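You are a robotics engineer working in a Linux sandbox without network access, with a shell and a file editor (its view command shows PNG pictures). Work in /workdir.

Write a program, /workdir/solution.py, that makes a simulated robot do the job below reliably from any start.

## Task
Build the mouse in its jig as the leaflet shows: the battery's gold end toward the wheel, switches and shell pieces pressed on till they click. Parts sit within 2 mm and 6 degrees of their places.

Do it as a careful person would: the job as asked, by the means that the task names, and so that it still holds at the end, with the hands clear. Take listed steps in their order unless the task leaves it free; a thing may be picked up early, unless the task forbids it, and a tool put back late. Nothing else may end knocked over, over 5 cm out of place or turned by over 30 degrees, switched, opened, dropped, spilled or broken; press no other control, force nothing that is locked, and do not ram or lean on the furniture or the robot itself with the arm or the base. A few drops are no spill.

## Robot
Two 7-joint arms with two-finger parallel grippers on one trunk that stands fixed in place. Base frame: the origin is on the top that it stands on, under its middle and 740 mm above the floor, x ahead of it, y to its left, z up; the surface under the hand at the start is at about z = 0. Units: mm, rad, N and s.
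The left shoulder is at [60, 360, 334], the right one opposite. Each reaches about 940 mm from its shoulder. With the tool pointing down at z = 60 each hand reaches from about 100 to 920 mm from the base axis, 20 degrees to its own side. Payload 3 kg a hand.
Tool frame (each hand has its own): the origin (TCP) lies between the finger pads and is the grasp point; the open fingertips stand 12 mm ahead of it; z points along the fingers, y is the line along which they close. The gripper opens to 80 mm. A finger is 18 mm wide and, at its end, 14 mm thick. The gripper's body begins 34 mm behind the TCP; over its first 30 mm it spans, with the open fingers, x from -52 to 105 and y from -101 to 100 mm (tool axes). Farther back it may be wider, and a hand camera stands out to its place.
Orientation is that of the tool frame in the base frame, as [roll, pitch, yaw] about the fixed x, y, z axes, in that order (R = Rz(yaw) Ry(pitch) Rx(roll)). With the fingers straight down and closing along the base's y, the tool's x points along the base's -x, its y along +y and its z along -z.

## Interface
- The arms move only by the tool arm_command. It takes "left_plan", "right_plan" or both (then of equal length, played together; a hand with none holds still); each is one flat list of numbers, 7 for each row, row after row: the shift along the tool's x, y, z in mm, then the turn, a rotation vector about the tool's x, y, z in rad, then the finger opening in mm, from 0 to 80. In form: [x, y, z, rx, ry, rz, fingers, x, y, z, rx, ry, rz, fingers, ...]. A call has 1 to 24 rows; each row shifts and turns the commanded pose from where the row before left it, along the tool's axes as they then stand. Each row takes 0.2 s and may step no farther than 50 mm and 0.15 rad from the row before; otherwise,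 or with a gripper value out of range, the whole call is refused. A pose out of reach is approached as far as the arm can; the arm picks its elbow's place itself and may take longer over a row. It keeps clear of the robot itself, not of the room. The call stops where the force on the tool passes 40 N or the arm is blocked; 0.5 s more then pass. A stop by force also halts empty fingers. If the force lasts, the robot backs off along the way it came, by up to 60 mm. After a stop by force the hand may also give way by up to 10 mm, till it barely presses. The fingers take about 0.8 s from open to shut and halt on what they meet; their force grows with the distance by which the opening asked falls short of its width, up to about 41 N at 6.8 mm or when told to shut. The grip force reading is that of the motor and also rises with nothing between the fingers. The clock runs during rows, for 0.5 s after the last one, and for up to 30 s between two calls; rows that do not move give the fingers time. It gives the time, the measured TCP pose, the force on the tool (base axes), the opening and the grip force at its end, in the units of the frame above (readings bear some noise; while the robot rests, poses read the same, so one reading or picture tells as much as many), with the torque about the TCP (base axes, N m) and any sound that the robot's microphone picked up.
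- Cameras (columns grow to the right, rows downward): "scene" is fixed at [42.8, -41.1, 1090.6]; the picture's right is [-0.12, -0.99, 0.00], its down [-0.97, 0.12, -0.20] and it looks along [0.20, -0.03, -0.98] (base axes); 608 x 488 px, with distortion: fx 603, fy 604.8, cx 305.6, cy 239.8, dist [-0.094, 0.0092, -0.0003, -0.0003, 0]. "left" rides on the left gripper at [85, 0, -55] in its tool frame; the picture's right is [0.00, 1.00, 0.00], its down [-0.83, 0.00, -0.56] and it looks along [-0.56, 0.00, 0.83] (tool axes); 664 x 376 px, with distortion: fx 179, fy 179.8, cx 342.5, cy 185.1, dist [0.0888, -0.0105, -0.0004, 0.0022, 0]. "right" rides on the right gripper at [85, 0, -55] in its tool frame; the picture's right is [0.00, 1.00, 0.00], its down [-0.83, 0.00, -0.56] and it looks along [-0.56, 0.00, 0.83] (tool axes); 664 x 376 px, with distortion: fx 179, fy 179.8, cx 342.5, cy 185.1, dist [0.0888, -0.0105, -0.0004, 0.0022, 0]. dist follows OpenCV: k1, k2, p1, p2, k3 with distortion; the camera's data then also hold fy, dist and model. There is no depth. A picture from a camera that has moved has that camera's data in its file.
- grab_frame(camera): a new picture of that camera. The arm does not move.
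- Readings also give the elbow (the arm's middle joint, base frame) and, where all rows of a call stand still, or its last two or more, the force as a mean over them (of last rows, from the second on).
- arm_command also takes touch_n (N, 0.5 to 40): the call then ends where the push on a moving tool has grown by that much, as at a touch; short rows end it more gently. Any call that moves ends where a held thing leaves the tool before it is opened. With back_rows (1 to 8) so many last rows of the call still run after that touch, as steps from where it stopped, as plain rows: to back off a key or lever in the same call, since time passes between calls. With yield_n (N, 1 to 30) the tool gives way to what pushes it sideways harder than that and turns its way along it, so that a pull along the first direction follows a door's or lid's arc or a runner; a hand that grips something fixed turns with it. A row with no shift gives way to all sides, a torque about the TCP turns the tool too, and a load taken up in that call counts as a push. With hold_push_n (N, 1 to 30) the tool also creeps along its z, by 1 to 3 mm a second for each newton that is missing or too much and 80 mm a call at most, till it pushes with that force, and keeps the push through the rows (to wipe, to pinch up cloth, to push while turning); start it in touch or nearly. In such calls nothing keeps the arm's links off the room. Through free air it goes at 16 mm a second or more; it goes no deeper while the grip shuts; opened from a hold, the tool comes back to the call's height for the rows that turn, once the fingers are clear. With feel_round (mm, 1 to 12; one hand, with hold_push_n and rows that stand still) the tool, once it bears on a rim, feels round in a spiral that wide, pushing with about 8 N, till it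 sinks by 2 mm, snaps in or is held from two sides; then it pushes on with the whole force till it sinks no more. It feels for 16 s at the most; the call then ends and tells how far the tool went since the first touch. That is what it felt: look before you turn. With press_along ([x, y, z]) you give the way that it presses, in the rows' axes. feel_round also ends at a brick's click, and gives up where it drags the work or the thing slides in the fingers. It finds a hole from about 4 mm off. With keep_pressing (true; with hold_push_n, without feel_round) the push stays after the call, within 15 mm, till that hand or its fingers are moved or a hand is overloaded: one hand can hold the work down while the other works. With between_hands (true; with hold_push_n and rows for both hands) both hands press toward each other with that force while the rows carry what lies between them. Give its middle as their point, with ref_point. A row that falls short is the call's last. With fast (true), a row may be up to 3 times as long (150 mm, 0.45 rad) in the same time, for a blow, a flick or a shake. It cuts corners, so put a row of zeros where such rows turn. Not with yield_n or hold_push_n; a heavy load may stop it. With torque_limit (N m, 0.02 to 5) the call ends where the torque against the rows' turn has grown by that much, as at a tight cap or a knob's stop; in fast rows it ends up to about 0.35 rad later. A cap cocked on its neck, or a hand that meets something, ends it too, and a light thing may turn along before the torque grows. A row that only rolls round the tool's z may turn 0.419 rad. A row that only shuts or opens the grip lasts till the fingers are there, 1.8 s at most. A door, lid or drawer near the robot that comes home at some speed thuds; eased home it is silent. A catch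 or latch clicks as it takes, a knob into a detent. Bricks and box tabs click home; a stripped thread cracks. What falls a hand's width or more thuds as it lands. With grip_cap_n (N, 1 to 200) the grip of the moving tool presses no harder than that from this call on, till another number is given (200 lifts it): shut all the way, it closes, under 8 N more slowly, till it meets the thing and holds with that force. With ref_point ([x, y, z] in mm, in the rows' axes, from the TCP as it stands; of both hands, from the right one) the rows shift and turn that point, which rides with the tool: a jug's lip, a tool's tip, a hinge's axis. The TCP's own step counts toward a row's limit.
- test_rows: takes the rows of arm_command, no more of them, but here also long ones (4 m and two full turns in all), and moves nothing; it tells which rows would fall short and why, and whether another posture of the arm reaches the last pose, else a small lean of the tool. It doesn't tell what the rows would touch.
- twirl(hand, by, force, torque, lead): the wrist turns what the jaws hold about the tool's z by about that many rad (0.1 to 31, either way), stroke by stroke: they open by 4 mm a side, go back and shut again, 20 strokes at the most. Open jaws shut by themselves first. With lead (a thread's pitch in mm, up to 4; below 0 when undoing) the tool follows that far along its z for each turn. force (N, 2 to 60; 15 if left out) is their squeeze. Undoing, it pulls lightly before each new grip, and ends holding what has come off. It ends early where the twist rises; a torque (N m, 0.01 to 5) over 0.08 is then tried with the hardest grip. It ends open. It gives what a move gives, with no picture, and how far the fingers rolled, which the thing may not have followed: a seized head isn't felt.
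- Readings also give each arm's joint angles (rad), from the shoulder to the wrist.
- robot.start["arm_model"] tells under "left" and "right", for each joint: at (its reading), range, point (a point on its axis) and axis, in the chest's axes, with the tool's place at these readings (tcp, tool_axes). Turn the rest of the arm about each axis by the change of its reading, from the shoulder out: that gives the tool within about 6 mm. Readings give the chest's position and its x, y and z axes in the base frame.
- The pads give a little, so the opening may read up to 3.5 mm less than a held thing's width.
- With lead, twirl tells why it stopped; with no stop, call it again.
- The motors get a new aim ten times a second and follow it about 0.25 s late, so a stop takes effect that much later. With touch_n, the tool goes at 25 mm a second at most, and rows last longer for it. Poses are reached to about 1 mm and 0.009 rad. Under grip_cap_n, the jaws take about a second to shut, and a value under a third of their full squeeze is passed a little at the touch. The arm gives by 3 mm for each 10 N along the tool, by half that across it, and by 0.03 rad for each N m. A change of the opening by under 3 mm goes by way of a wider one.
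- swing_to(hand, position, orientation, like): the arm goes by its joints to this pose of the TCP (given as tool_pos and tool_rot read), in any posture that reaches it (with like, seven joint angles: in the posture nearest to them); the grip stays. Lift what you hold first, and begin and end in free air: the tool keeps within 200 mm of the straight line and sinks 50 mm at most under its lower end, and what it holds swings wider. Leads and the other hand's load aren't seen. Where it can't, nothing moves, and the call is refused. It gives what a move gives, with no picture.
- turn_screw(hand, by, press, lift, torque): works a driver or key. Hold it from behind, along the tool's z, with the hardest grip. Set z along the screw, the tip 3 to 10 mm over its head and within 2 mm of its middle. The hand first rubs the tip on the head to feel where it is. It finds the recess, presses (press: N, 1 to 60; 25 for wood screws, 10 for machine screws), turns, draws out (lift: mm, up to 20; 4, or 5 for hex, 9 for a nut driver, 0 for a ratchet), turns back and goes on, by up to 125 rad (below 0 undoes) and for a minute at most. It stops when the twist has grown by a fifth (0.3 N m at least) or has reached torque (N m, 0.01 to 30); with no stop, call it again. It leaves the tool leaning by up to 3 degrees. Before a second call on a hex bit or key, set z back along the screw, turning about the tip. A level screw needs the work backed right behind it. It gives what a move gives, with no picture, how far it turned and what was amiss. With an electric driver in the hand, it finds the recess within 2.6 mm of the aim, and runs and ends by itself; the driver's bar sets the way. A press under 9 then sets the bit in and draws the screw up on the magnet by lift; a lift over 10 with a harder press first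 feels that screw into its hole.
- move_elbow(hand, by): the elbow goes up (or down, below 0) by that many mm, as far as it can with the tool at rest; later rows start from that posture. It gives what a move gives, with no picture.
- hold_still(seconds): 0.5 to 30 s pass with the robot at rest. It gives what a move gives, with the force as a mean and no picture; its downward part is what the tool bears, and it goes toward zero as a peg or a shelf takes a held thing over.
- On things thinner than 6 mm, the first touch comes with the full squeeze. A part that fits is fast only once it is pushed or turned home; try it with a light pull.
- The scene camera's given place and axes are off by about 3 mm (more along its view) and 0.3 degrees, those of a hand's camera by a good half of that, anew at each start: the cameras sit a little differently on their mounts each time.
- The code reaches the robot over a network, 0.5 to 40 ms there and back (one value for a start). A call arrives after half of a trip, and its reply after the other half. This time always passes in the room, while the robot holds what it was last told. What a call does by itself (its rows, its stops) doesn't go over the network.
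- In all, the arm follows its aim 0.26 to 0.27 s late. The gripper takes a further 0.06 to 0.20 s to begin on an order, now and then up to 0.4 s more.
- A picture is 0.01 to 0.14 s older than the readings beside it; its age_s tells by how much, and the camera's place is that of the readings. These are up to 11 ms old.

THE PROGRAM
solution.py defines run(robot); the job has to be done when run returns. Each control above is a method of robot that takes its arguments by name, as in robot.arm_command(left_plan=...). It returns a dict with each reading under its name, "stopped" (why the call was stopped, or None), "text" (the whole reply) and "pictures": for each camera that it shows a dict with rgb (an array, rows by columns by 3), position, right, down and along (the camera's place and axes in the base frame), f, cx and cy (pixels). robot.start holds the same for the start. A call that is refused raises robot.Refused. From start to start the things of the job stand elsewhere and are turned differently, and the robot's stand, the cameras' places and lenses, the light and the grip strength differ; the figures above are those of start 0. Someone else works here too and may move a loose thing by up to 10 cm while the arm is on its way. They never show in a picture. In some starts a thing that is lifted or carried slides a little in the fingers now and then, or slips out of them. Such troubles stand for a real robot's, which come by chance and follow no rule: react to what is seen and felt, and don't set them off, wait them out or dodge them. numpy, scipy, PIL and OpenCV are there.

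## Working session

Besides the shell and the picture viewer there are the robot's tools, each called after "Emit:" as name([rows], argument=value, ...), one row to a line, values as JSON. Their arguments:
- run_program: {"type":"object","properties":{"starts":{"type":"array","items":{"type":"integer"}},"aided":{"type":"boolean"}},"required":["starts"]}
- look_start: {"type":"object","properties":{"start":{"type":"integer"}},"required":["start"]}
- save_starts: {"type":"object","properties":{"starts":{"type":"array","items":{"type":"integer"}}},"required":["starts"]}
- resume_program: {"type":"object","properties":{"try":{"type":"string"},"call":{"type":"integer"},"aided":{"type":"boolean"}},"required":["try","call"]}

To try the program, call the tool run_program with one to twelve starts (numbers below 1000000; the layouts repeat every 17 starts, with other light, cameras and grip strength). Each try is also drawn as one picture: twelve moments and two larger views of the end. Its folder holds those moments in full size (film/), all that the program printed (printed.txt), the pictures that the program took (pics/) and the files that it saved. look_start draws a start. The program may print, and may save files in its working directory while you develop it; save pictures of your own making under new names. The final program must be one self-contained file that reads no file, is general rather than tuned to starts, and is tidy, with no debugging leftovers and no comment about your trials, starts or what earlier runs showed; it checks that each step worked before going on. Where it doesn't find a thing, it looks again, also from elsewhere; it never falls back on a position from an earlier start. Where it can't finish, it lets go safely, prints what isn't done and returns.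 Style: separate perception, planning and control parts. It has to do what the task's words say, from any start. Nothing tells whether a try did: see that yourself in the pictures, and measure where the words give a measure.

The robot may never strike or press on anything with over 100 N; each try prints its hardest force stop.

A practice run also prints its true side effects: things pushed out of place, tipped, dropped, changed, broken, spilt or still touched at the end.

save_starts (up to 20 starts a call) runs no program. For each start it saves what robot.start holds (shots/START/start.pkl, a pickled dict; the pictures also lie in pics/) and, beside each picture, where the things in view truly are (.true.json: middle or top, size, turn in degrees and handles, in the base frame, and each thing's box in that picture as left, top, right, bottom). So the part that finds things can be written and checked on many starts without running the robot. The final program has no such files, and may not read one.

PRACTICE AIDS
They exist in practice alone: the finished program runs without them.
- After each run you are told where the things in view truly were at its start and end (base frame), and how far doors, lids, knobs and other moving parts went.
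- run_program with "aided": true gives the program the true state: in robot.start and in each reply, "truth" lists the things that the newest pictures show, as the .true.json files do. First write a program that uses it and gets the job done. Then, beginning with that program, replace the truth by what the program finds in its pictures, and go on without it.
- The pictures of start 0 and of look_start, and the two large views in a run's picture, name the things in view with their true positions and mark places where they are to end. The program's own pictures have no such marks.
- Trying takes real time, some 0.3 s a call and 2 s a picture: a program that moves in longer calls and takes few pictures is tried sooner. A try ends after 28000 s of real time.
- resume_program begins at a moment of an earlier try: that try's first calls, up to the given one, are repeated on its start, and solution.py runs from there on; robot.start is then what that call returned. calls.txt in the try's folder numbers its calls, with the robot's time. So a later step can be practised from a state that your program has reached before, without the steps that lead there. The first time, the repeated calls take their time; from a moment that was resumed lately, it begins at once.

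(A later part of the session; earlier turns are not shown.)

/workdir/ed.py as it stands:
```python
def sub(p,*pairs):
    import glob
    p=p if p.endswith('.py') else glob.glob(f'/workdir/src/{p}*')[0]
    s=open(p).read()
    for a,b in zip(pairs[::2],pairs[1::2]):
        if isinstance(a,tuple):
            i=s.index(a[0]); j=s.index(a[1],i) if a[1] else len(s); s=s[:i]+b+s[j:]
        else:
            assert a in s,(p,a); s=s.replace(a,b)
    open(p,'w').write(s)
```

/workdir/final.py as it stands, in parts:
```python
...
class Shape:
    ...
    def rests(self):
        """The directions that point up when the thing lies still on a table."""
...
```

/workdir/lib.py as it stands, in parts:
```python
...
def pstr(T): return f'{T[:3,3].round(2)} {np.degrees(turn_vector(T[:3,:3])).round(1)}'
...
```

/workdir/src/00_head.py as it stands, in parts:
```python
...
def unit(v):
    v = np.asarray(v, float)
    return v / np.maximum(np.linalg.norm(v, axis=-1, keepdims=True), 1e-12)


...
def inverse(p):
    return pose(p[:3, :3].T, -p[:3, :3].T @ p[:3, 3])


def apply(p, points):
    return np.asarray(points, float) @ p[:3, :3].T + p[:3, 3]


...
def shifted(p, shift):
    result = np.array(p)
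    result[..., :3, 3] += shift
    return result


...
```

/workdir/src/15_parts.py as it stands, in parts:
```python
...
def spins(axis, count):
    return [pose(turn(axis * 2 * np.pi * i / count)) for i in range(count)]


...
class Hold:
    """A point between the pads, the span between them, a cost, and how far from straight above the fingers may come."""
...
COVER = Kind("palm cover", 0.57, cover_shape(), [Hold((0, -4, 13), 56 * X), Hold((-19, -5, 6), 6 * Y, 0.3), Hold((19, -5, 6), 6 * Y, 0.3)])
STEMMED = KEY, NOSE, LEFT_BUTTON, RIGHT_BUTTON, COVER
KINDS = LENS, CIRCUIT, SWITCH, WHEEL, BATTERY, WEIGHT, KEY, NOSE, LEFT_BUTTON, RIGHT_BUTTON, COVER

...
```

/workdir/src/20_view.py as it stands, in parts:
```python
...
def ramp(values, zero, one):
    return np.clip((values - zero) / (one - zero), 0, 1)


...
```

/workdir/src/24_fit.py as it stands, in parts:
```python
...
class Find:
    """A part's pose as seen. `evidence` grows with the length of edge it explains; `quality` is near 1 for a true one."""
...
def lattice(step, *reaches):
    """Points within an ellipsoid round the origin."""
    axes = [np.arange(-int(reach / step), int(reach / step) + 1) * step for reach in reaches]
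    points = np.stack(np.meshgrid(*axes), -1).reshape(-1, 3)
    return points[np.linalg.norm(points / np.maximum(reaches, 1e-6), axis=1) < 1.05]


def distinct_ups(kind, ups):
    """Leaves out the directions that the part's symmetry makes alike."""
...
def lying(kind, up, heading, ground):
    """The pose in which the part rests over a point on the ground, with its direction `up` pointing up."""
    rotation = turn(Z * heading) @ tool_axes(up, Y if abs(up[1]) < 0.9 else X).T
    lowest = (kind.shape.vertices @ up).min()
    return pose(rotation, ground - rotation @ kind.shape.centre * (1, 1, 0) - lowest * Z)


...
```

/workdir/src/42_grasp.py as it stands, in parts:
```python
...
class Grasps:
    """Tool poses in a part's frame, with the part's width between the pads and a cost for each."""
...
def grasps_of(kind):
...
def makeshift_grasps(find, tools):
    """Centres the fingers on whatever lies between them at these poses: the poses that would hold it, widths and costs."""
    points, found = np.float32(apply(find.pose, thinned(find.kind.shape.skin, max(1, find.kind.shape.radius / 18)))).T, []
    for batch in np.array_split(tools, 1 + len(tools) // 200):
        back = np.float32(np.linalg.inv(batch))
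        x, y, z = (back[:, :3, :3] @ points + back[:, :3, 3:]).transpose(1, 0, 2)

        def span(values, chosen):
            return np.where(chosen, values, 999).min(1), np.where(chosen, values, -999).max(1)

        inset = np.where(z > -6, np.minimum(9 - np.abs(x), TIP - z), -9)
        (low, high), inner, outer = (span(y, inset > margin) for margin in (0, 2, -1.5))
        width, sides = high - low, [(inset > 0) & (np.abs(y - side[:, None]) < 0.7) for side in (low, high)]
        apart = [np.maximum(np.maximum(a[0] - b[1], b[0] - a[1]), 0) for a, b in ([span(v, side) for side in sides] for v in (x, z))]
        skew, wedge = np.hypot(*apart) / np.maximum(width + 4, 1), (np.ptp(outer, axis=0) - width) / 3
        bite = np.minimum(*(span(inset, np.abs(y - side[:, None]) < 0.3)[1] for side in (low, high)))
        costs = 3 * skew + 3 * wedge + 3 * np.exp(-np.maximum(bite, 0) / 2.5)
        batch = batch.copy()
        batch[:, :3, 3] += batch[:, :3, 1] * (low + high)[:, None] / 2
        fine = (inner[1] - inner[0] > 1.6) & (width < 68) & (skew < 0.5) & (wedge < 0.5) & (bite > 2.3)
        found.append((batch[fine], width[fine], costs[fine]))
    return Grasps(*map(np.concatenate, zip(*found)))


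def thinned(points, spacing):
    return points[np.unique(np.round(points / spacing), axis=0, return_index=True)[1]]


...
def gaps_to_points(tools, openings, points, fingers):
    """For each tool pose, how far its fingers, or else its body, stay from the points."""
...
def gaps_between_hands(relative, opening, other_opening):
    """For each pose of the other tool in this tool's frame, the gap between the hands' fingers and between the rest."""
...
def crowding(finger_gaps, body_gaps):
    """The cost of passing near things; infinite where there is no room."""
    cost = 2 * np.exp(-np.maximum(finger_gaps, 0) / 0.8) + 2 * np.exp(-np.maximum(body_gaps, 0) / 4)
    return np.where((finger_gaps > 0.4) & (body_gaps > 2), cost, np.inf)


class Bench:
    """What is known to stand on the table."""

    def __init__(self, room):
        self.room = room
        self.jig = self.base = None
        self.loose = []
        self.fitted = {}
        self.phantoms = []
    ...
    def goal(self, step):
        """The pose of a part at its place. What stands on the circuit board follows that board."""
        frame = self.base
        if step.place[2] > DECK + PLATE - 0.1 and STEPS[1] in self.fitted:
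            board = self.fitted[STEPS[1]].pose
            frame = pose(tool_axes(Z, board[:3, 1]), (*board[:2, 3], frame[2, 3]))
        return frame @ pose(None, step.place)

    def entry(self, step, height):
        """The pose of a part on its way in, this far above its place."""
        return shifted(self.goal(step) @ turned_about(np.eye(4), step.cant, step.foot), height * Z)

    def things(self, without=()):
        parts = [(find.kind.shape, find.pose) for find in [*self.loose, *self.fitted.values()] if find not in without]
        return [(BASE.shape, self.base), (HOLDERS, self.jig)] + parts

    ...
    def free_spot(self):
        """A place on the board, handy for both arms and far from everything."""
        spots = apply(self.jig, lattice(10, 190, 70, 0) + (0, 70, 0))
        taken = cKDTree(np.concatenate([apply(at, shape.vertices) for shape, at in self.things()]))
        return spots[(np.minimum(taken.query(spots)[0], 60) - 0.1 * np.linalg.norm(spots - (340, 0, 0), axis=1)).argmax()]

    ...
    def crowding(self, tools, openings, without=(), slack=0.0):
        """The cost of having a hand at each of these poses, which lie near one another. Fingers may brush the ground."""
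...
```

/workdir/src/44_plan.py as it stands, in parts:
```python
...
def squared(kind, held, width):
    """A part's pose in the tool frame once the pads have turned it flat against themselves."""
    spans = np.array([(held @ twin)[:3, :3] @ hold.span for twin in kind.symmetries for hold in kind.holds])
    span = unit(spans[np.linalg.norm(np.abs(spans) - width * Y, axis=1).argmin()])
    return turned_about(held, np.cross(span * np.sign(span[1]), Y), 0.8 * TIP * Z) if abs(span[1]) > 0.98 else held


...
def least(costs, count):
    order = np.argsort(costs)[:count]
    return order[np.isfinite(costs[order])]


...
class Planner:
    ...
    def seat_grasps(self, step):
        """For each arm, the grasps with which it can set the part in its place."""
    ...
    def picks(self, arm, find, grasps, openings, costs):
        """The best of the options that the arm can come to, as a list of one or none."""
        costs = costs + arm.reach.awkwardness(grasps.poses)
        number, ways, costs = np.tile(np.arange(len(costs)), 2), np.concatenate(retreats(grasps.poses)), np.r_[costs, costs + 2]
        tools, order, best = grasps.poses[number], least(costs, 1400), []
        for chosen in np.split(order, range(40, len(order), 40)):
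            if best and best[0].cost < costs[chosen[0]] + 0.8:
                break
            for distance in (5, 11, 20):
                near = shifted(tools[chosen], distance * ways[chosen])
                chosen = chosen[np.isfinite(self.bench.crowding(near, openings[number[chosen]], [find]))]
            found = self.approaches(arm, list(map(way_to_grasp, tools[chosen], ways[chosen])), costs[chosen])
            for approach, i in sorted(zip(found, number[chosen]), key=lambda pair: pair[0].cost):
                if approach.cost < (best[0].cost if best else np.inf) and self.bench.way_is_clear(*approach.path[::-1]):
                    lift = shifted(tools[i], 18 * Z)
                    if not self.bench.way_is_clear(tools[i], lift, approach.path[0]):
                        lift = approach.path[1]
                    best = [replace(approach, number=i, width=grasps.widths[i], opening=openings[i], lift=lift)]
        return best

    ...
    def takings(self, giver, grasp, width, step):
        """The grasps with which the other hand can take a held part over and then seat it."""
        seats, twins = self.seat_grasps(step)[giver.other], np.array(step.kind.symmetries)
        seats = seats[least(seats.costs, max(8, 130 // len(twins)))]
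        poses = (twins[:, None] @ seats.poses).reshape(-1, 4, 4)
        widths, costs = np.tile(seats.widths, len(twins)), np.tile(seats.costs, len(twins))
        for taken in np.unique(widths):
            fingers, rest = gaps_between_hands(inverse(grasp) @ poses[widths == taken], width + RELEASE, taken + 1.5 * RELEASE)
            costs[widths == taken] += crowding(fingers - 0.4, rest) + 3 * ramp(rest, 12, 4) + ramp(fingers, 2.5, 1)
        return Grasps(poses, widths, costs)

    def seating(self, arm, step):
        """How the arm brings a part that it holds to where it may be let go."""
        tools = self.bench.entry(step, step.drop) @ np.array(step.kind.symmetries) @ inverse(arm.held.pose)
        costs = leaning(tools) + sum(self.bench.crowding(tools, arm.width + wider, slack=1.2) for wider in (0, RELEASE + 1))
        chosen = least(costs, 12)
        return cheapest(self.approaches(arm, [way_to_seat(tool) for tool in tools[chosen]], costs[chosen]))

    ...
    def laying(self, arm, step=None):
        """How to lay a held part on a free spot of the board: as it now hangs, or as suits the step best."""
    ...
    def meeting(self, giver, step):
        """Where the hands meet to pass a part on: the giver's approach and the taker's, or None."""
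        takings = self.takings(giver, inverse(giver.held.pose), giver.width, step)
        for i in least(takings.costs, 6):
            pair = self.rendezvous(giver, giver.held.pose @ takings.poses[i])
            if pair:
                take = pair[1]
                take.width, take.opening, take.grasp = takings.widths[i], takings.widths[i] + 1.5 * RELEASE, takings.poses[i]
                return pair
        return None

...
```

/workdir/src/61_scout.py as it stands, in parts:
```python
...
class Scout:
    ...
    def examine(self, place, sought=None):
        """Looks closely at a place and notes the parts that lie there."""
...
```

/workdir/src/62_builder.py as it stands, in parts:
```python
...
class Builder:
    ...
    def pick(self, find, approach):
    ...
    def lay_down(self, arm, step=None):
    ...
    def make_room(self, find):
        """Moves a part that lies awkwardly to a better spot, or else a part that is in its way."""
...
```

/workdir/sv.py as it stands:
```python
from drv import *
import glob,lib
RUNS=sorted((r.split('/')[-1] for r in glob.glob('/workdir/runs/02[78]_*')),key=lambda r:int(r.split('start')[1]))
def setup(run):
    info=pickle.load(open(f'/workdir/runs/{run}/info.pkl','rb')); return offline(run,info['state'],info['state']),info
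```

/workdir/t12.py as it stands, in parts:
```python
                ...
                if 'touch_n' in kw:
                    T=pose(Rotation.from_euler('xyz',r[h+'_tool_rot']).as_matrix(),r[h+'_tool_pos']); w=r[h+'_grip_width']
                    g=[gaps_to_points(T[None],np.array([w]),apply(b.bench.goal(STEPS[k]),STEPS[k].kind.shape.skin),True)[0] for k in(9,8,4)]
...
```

View /workdir/v/a.jpg

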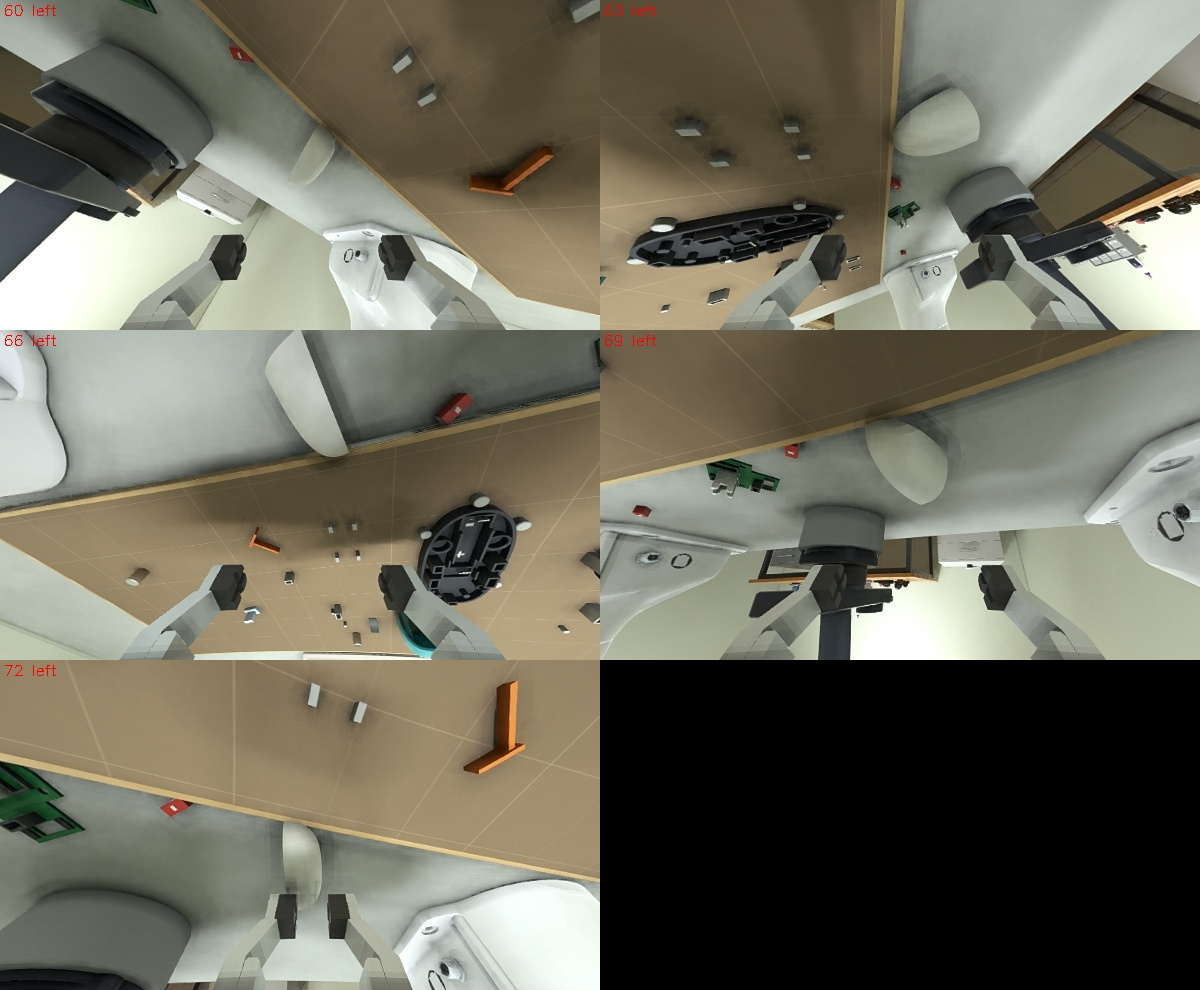

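```bash
cd /workdir && cat > e.py <<'E'
from ed import sub
sub('42',"""        inset = np.where(z > -6, np.minimum(9 - np.abs(x), TIP - z), -9)
        (low, high), inner, outer = (span(y, inset > margin) for margin in (0, 2, -1.5))
""","""        swept = np.minimum(9 - np.abs(x), TIP - z)
        inset = np.where(z > -6, swept, -9)
        (low, high), inner, outer = span(y, inset > 0), span(y, inset > 2), span(y, swept > -1.5)
""")
sub('44',"""            for distance in (5, 11, 20):
                near = shifted(tools[chosen], distance * ways[chosen])
                chosen = chosen[np.isfinite(self.bench.crowding(near, openings[number[chosen]], [find]))]
""","""            for distance in (5, 11, 20, 32):
                hands = shifted(tools[chosen], distance * ways[chosen]), openings[number[chosen]]
                chosen = chosen[np.isfinite(self.bench.crowding(*hands, [find])) & (gaps_to_points(*hands, skin, True) > 0)]
""","least(costs, 1400), []\n","least(costs, 1400), []\n        skin = apply(find.pose, find.kind.shape.skin)\n",
("        widths, costs = np.tile(seats.widths","    def seating("),'''        return beside(grasp, width, Grasps(poses, np.tile(seats.widths, len(twins)), np.tile(seats.costs, len(twins))))

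    def relays(self, giver, grasp, width, step):
        """The grasps with which the other hand can take a held part over and hand it back ready to be seated."""
        relays = beside(grasp, width, grasps_of(step.kind))
        relays = relays[least(relays.costs, 80)]
        relays.costs += [self.takings(giver.other, *hold, step).costs.min(initial=np.inf) for hold in zip(relays.poses, relays.widths)]
        return relays

''',
"""        takings = self.takings(giver, inverse(giver.held.pose), giver.width, step)
""","""        hold = giver, inverse(giver.held.pose), giver.width, step
        takings = self.takings(*hold)
        if step.kind in SHELLS and np.isinf(takings.costs).all():
            takings = self.relays(*hold)
""")
sub('42',"class Bench:",'''def beside(grasp, width, others):
    """Grasps for the second hand, with the cost of coming near the first, which holds the part already."""
    costs = others.costs.copy()
    for taken in np.unique(others.widths):
        alike = others.widths == taken
        fingers, rest = gaps_between_hands(inverse(grasp) @ others.poses[alike], width + RELEASE, taken + 1.5 * RELEASE)
        costs[alike] += crowding(fingers - 0.4, rest) + 3 * ramp(rest, 12, 4) + ramp(fingers, 2.5, 1)
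    return replace(others, costs=costs)


class Bench:''')
sub('15',"STEMMED = KEY, NOSE, LEFT_BUTTON, RIGHT_BUTTON, COVER\nKINDS = LENS, CIRCUIT, SWITCH, WHEEL, BATTERY, WEIGHT, KEY, NOSE, LEFT_BUTTON, RIGHT_BUTTON, COVER","SHELLS = LEFT_BUTTON, RIGHT_BUTTON, COVER\nSTEMMED = KEY, NOSE, *SHELLS\nKINDS = LENS, CIRCUIT, SWITCH, WHEEL, BATTERY, WEIGHT, *STEMMED")
E
python e.py; cat > t20.py <<'E'
"""every rest of every part at the free spot: chain of picks, passes and lays"""
from sv import *
from multiprocessing import Pool
def job(i):
  run=[r for r in RUNS if int(r[-2:])%17==int(sys.argv[1])][0]
  b,info=setup(run); s=STEPS[i]; K=s.kind; o=K.name+':'
  for t in STEPS[:i]: b.bench.fitted[t]=Find(t.kind,b.bench.goal(t))
  C=[Find(COVER,lying(COVER,COVER.shape.rests[0],1.6,b.bench.jig[:3,3]+(113,-17,0)))]*(K is not COVER)
  for n,up in enumerate(distinct_ups(K,K.rests+K.shape.rests)[:7]):
    o+=f'\n   {up.round(1)}'
    for h in (1.3,2.9,5):
      b.bench.loose=list(C); f=Find(K,lying(K,up,h,b.bench.free_spot())); o+=' | '; arm=None
      for k in range(5):
        if not arm:
            b.bench.loose=C+[f]; a=b.planner.pick(f,s); b.bench.loose=list(C)
            if not a: o+='NONE'; break
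            arm=a.arm; o+=f'{a.cost:.0f}w{a.width:.0f}'; arm.held=Find(K,squared(K,inverse(a.path[-1])@f.pose,a.width)); arm.readings[arm.side+'_grip_width']=a.width-1
            arm.readings[arm.side+'_tool_rot']=Rotation.from_matrix(a.path[0][:3,:3]).as_euler('xyz')
        if b.planner.seating(arm,s): o+=' S'; break
        m=b.planner.meeting(arm,s)
        if m: o+=' P'; arm.held=None; arm=m[1].arm; arm.held=Find(K,inverse(m[1].grasp)); arm.readings[arm.side+'_grip_width']=m[1].width-1
        else:
            l=b.planner.laying(arm,s)
            if not l: o+=' NOLAY'; break
            p=l.path[-1]@arm.held.pose; f=Find(K,shifted(p,Z*(12-apply(p,K.shape.vertices)[:,2].min()))); o+=f' L{p[2,:3].round(1)} '; arm.held=None; arm=None
  print(o.replace('  ',' ').replace('0.','.'),flush=True)
Pool(2).map(job,list(map(int,sys.argv[2:])),1)
E
timeout 580 python t20.py 13 11 12
```

```text
palm cover:
  [-.  .2 -1. ] | 4w6 P S | 4w6 P S | 4w6 P S
  [. .1 1. ] | 1w56 S | 1w56 S | 1w56 S
  [ . -1. -.] | NONE | NONE | NONE
  [ . -.6 .8] | 14w56 P P S | 14w56 P P S | 2w56 S
right button:
  [-.9 -.1 -.3] | 4w10 P S | 4w10 P S | 4w10 P S
  [-.8 -.2 -.5] | 4w10 P S | 4w10 P S | 4w10 P S
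  [.9 .2 .4] | 18w37 P P S | 3w56 S | 3w56 S
  [-.6 -.1 .8] | 3w55 S | 3w56 S | 3w56 S
  [.4 . .9] | 2w56 S | 2w56 S | 2w56 S
  [.3 .9 .2] | 17w37 L[.3 .9 .2] 17w37 L[.3 .9 .2] 17w37 L[.3 .9 .2] 17w37 L[.3 .9 .2] 17w37 L[.3 .9 .2] | 17w37 L[.3 .9 .2] 17w37 L[.3 .9 .2] 17w37 L[.3 .9 .2] 17w37 L[.3 .9 .2] 17w37 L[.3 .9 .2] | 17w37 L[.3 .9 .2] 17w37 L[.3 .9 .2] 17w37 L[.3 .9 .2] 17w37 L[.3 .9 .2] 17w37 L[.3 .9 .2] 
  [ . 1. -.] | 17w37 L[.2 1. .2] 17w37 L[.2 1. .2] 17w37 L[.2 1. .2] 17w37 L[.2 1. .2] 17w37 L[.2 1. .2] | 17w37 L[. 1. .] 17w37 L[ . 1. -.] 17w37 L[. 1. .] 17w37 L[ . 1. -.] 17w37 L[-. 1. -.] | 17w37 L[. 1. .] 17w37 L[.2 1. .2] 17w37 L[.2 1. .2] 17w37 L[.2 1. .2] 17w37 L[.2 1. .2] 
```

```bash
cd /workdir && cat > e.py <<'E'
from ed import sub
sub('42',('        """A place on the board, handy','    def ground_gap'),'''        """A place on the board, handy for both arms and far from everything, the more so from what is tall."""
        spots = apply(self.jig, lattice(10, 220, 70, 0) + (0, 70, 0))
        taken = thinned(np.concatenate([apply(at, shape.skin) for shape, at in self.things()]), 4) - spots[:, None]
        room = (np.hypot(taken[..., 0], taken[..., 1]) - 3 * np.maximum(taken[..., 2] - 15, 0)).min(1)
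        return spots[(np.minimum(room, 55) - 0.1 * np.linalg.norm(spots - (340, 0, 0), axis=1)).argmax()]

''')
sub('44','''        """How to lay a held part on a free spot of the board: as it now hangs, or as suits the step best."""
''','''        """How to lay a held part on a free spot: as it hangs, or as suits the step, or else tipped so that it topples."""
''',"""        for up in rests + ups if step else ups:
""","""        if step:
            ups = list(unit(ups[1] + 0.7 * unit(np.cross(ups[1], self.random.normal(size=(3, 3)))))) + ups[1:]
        for up in rests + ups if step else ups:
""")
sub('62',"def make_room(self, find):","def make_room(self, find, step):","self.make_room(find)","self.make_room(find, step)",
"""                return self.scout.examine(*self.lay_down(self.pick(other, approach)))
""","""                arm = self.pick(other, approach)
                had_room = other is find and np.linalg.norm((find.centre - self.bench.free_spot())[:2]) < 25
                return self.scout.examine(*self.lay_down(arm, step if had_room else None))
""")
E
python e.py; timeout 580 python t20.py 13 11 0 2 1 8 9 6 4 5 2>&1 | cut -c1-200
```

```text
lens:
  [. . 1.] | 2w5 S | 2w5 S | 2w5 S
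  [-.  1. -.3] | 5w18 P S | 4w18 P S | 5w18 P S
  [-1.  . -.3] | 4w12 P S | 4w12 P S | 4w12 P S
  [-. -. -1.] | 4w12 P S | 4w12 P S | 4w12 P S
right button:
  [-.9 -.1 -.3] | 4w10 P S | 4w10 P S | 4w10 P S
  [-.8 -.2 -.5] | 4w10 P S | 4w10 P S | 4w10 P S
  [.9 .2 .4] | 4w56 S | 3w56 S | 4w56 S
  [-.6 -.1 .8] | 3w56 S | 3w56 S | 2w55 S
  [.4 . .9] | 2w56 S | 2w56 S | 2w56 S
  [.3 .9 .2] | 17w37 L[.3 .9 .2] 17w37 L[.3 .9 .2] 17w37 L[.3 .9 .2] 17w37 L[.3 .9 .2] 17w37 L[.3 .9 .2] | 17w37 L[.3 .9 .2] 17w37 L[.3 .9 .2] 17w37 L[.3 .9 .2] 17w37 L[.3 .9 .2] 17w37 L[.3 .9 .2] | 1
  [ . 1. -.] | 17w37 L[.2 1. .2] 17w37 L[.2 1. .2] 17w37 L[.2 1. .2] 17w37 L[.2 1. .2] 17w37 L[.2 1. .2] | 17w37 L[.2 1. .2] 17w37 L[.2 1. .2] 17w37 L[-.2 .9 -.3] 8w37 P S | 17w37 L[.2 1. .2] 17w37 L[
circuit board:
  [ . -. 1.] | 1w14 S | 1w14 S | 1w14 S
  [ .  .5 -.8] | 4w44 P S | 4w44 P S | 4w44 P S
  [ . -.9 -.4] | 3w26 P S | 3w26 P S | 3w26 P S
  [ .7 .3 -.7] | 3w40 P S | 3w40 P S | 3w40 P S
  [-.7 .3 -.7] | 3w40 P S | 3w40 P S | 3w40 P S
  [ . . -1.] | 3w40 P S | 3w40 P S | 3w40 P S
  [-. -1. -.] | 3w26 P S | 3w26 P S | 3w26 P S
switch:
  [-1. -. -.] | 15w13 L[-1. . .] 15w13 L[-1. . .] 15w13 L[-1. . .] 15w13 L[-1. . .] 15w13 L[-1. . .] | 15w13 L[-1. . .] 15w13 L[-1. . .] 15w13 L[-1. . .] 15w13 L[-1. . .] 15w13 L[-1. . .] | 15w13 L[-1
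  [. . 1.] | 3w13 S | 3w13 S | 3w13 S
  [ . . -1.] | 7w6 P S | 7w6 P S | 7w6 P S
  [-.4 . -.9] | 15w13 L[ . -. -1.] 7w6 P S | 15w13 L[ . . -1.] 7w6 P S | 15w13 L[-. -. -1.] 7w6 P S
  [-. 1. -.] | 14w6 L[. 1. .] 14w6 L[. 1. .] 14w6 L[. 1. .] 14w6 L[. 1. .] 14w6 L[. 1. .] | 14w6 L[. 1. .] 14w6 L[. 1. .] 14w6 L[. 1. .] 14w6 L[. 1. .] 14w6 L[. 1. .] | 14w6 L[. 1. .] 14w6 L[. 1. .] 1
nose strip:
  [. 1. .] | 4w9 P S | 4w9 P S | 5w9 P S
  [-. -1. -.3] | 6w9 P S | 6w9 P S | 6w9 P S
  [1. .3 .1] | NONE | NONE | NONE
  [-1.  .3 .1] | NONE | NONE | NONE
  [ .9 -.  .4] | NONE | NONE | NONE
  [-.9 .  .4] | NONE | NONE | NONE
  [-. -.7 .7] | 4w9 S | 3w9 S | 3w9 S
weight:
  [1. . .] | 5w11 P S | 5w11 P S | 5w11 P S
  [. . 1.] | 3w11 S | 3w11 S | 3w11 S
wheel:
  [1. . .] | 4w23 P S | 4w23 P S | 4w23 P S
  [. . 1.] | 2w7 S | 2w7 S | 1w7 S
speed key:
  [1. . .1] | 4w2 P S | 3w2 P S | 3w2 P S
  [-1.  .  .1] | 3w2 P S | 3w2 P S | 4w2 P S
  [-. -1.  .1] | 5w6 P S | 5w6 P S | 5w6 P S
  [-.  .9 .4] | 2w9 L[. .9 .4] 2w9 L[-.  .9 .4] 2w9 L[-.  .9 .4] 2w9 L[-.  .9 .4] 2w9 L[-.  .9 .4] | 2w9 L[. .9 .4] 2w9 L[-.  .9 .4] 2w9 L[-.  .9 .4] 2w9 L[-.  .9 .4] 2w9 L[-.  .9 .4] | 2w9 L[-.  .9 .
  [-. -.1 -1. ] | 3w2 P S | 3w2 P S | 3w2 P S
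  [. 1. .] | 4w9 L[-.  .9 .4] 2w9 S | 3w6 P S | 4w9 L[-.  .9 .4] 2w9 S
  [-. . 1.] | 1w9 S | 1w9 S | 1w9 S
battery:
  [. . 1.] | 3w14 S | 3w14 S | 3w14 S
  [. 1. .] | 5w14 P S | 5w14 P S | 5w14 P S
  [ . -.9 .3] | 6w14 P S | 6w14 P S | 6w14 P S
```

```bash
cd /workdir && for r in 035_start96 033_start79 032_start64 032_start65 033_start67; do echo $r; sed -n '/^[0-9]* switch/,/^[0-9]* wheel/p' runs/$r/out.txt | grep -E "^[0-9]|again|grasp|laid|exam" | sed -E 's/\[[^]]*\]//g; s/ +/ /g' | tr '\n' ';' | cut -c1-700; echo; done; grep -n "^SWITCH" -A5 src/15_parts.py; grep -n "^KEY" -A4 src/15_parts.py;  grep -n "Step(SWITCH" src/15_parts.py
```

```text
035_start96
171 switch ; again 0.81 0.16 cost 3.5; grasp left width 11.8 of 12.7 0;195 switch ; again 0.96 0.08 cost 15.1; grasp right width 4.9 of 5.9 0; laid 209 ; examined 216 96 2 False ('switch', array(), 1.08); again 0.86 0.09 cost 3.2; grasp left width 11.5 of 12.7 0;239 wheel ;

033_start79
168 switch ; again 0.78 0.05 cost 2.9; grasp left width 12.0 of 12.7 0;191 switch ; again 0.92 0.13 cost 15.1; grasp right width 4.8 of 5.9 0; laid 205 ; examined 212 95 2 False ('switch', array(), 1.04); again 0.87 0.11 cost 2.6; grasp left width 11.6 of 12.7 0;234 wheel ;

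032_start64
196 switch ; again 0.87 0.12 cost 15.3; grasp right width 5.1 of 5.9 0; laid 211 ; examined 218 85 2 False ('switch', array(), 1.02); again 0.78 0.08 cost 2.7; grasp left width 11.6 of 12.7 0;240 switch ; again 0.55 0.24 cost 1.6; grasp left width 5.2 of 13.4 1.2; laid 252 ; examined 259 86 2 False ('switch', array(), 1.02); again 0.82 0.05 cost 2.7; grasp left width 11.7 of 12.7 0;282 wheel ;

032_start65
214 switch ; again 0.79 0.1 cost 15.3; grasp left width 5.3 of 5.9 0.2; laid 229 ; examined 236 85 2 False ('switch', array(), 1.04); again 0.82 0.26 cost 2.6; grasp left width 11.4 of 12.7 0;257 switch ; again 0.89 0.4 cost 3.7; grasp right width 12.1 of 12.7 0;280 wheel ;

033_start67
189 switch ; again 0.84 0.09 cost 2.9; grasp right width 11.5 of 12.7 0;210 switch ; again 0.88 0.02 cost 14.8; grasp right width 5.3 of 5.9 0; laid 222 ; examined 229 91 2 False ('switch', array(), 1.02); again 0.89 0.08 cost 2.6; grasp left width 11.8 of 12.7 0;252 wheel ;

153:SWITCH = Kind("switch", 0.55, Shape([block(0, 0, 5.9, 12.7, 0, 8.7, RED), block(0, 0, 2.7, 2, 8.7, 9.5, CREAM)]),
154-              [Hold((0, 0, 6.6), 13 * Y), Hold((0, 0, 6.6), 6 * X), Hold((0, 0, 2), 13 * Y, 0.2), Hold((0, 4, 4.4), 6 * X, 0.3)],
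155-              spins(Z, 2))
156-WHEEL = Kind("wheel", 0.4, Shape([prism(circle(0, 0, 11.6, 28), -3.5, 3.5, DARK, 0), prism(circle(0, 0, 8.7), -3.6, 3.6, GREY, 0),
157-                             prism(circle(0, 0, 1.4, 12), -7, 7, GREY, 0)]),
158-             [Hold((0, 0, 7.5), 7 * X), Hold((0, 0, 0), 23 * Y, 0.5)], [a @ b for a in spins(X, 12) for b in spins(Z, 2)], X, 0.45)
164:KEY = Kind("speed key", 0.62, Shape([block(0, 0, 5.8, 2.1, 0, 25, ORANGE),
165-                               prism([(3, 24.3), (3, 26.4), (-13, 27.9), (-13, 25.8)], -4.5, 4.5, ORANGE, 0)]),
166-           [Hold((0, 0, 5), 2 * Y), Hold((0, 0, 12), 2 * Y), Hold((0, 0, 5), 6 * X, 0.3), Hold((0, -5, 26.1), 9 * X),
167-            Hold((0, -5, 26.1), (0, 16, -1.5), 0.4)])
168-NOSE = Kind("nose strip", 0.4, nose_shape(), [Hold((0, 54.1, 10), 9 * X, 0.1), Hold((0, 53, 17), 9 * X), Hold((0, 50, 23), 9 * X, 0.1)],
199:         Step(SWITCH, (-12.1, 37, DECK + PLATE), (0, 0, 0), 2.4, 1, clicks=True),
200:         Step(SWITCH, (12.1, 37, DECK + PLATE), (0, 0, 0), 2.4, 1, clicks=True),
```

```bash
cd /workdir && cat > e.py <<'E'
from ed import sub
sub('15',"""Hold((0, 4, 4.4), 6 * X, 0.3)],
              spins(Z, 2))""","""Hold((0, 4, 4.4), 6 * X, 0.3),
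               Hold((0, 0, 8.1), 13 * Y, 1.2), Hold((0, 0, 0.2), 13 * Y, 0.5), Hold((0, 4, 0.2), 6 * X, 0.5)], spins(Z, 2))""")
E
python e.py; timeout 580 python t20.py 13 2 3 2>&1 | cut -c1-200; cat > t16.py <<'E'
from sv import *
run=[r for r in RUNS if int(r[-2:])%17==13][0]
b,info=setup(run); b.bench.loose=[]
for i in(2,3,8):
  for t in STEPS[:i]: b.bench.fitted[t]=Find(t.kind,b.bench.goal(t))
  s=STEPS[i]; K=s.kind; up=distinct_ups(K,K.rests+K.shape.rests)[3] if i==8 else Z
  f=Find(K,lying(K,up,1.3,b.bench.free_spot())); b.bench.loose=[f]; a=b.planner.pick(f,s); b.bench.loose=[]
  H=inverse(a.path[-1])@f.pose; print(up,a.width,pstr(inverse(H)),inverse(H)[:3,2]); T=(b.bench.entry(s,s.drop)@inverse(H))[None]
  print([b.bench.crowding(T,w,slack=1.2) for w in(8,13)])
G=b.planner.seat_grasps(s)[a.arm]
for k in least(G.costs,99):
    if abs(G.poses[k][2,2])<.8: print(G.costs[k].round(1),G.widths[k].round(),G.poses[k][:3,3],G.poses[k][:3,2])
E
python t16.py | head -30
```

```text
switch:
  [-1. -. -.] | 7w13 P S | 7w13 P S | 8w13 P S
  [. . 1.] | 3w13 S | 3w13 S | 3w13 S
  [ . . -1.] | 5w6 P S | 5w6 P S | 5w6 P S
  [-.4 . -.9] | 7w13 P S | 7w13 P S | 7w13 P S
  [-. 1. -.] | 7w6 P S | 7w6 P S | 7w6 P S
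switch:
  [-1. -. -.] | 8w13 P S | 8w13 P S | 8w13 P S
  [. . 1.] | 3w13 S | 3w13 S | 3w13 S
  [ . . -1.] | 5w6 P S | 5w6 P S | 5w6 P S
  [-.4 . -.9] | 7w13 P S | 7w13 P S | 7w13 P S
  [-. 1. -.] | 7w6 P S | 7w6 P S | 7w6 P S
[0. 0. 1.] 12.7 [ 5.5  0.  16.2] [180.   0.   0.] [ 0.  0. -1.]
[array([inf]), array([inf])]
[0. 0. 1.] 12.7 [-5.5 -0.  16.2] [180.   0.   0.] [ 0.  0. -1.]
[array([inf]), array([inf])]
[-0.    0.91  0.42] 9.0 [ 0.    1.79 32.89] [ 100.8 -100.8   41.8] [-0.   -0.71 -0.71]
[array([0.01]), array([0.01])]
1.2 9.0 [ 0.   -2.17 28.93] [ 0.   -0.71 -0.71]
1.2 9.0 [ 0.    0.66 31.76] [ 0.   -0.71 -0.71]
1.2 9.0 [ 0.  -5.  26.1] [ 0.   -0.71 -0.71]
1.3 9.0 [ 0.    1.79 32.89] [ 0.   -0.71 -0.71]
1.4 9.0 [ 0.   -6.06 32.82] [ 0.   -0.71 -0.71]
1.5 9.0 [ 0.   -8.89 29.99] [ 0.   -0.71 -0.71]
1.5 9.0 [ 0.   -3.23 35.65] [ 0.   -0.71 -0.71]
1.6 9.0 [  0.   -10.66  31.76] [ 0.    0.71 -0.71]
1.6 9.0 [ 0.   -2.1  36.78] [ 0.   -0.71 -0.71]
1.7 9.0 [  0.   -11.79  32.89] [ 0.    0.71 -0.71]
1.7 9.0 [ 0.   -7.83 28.93] [ 0.    0.71 -0.71]
1.8 9.0 [ 0.   -3.94 32.82] [ 0.    0.71 -0.71]
1.8 9.0 [ 0.   -6.77 35.65] [ 0.    0.71 -0.71]
1.9 9.0 [ 0.   -7.9  36.78] [ 0.    0.71 -0.71]
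2.0 9.0 [  0.   -14.55  27.87] [ 0.    0.71 -0.71]
2.0 9.0 [  0.   -15.68  29.  ] [ 0.    0.71 -0.71]
2.0 9.0 [ 0.   -0.82 34.86] [ 0.   -0.87 -0.5 ]
2.0 9.0 [ 0.   -4.29 32.86] [ 0.   -0.87 -0.5 ]
2.1 9.0 [ 0.    0.56 35.66] [ 0.   -0.87 -0.5 ]
2.2 9.0 [  0.   -11.72  25.04] [ 0.    0.71 -0.71]
2.2 9.0 [ 0.   -7.75 30.86] [ 0.   -0.87 -0.5 ]
```

```bash
cd /workdir && ls && wc -l src/*.py && ls runs | tail -20
```

```text
__pycache__
avg.py
build.py
cam.py
db.pkl
dev.py
dev_a.py
dev_b.py
drv.py
e.py
ed.py
final.py
fitm.py
fs.py
fv.py
hs.py
lg.py
lib.py
mdl.py
mont.py
ot.sh
pics
pp.py
qs.py
runs
shots
solution.py
src
src_old1
src_old2
st.py
start0
sv.py
t.py
t1.py
t10.py
t11.py
t12.py
t13.py
t14.py
t15.py
t16.py
t17.py
t18.py
t19.py
t2.py
t20.py
t3.py
t4.py
t5.py
t6.py
t7.py
t8.py
t9.py
truth.py
v
vw.py
    97 src/00_head.py
    84 src/10_mesh.py
   222 src/15_parts.py
    33 src/17_hand.py
   242 src/20_view.py
    74 src/22_calib.py
   227 src/24_fit.py
   205 src/26_survey.py
   199 src/40_kin.py
   235 src/42_grasp.py
   435 src/44_plan.py
   179 src/60_arm.py
   223 src/61_scout.py
   322 src/62_builder.py
  2777 total
033_start68
033_start69
033_start70
033_start71
033_start72
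033_start73
033_start74
033_start79
034_start69
035_start100
035_start75
035_start76
035_start77
035_start91
035_start96
036_start78
036_start80
036_start81
036_start82
037_start81
```

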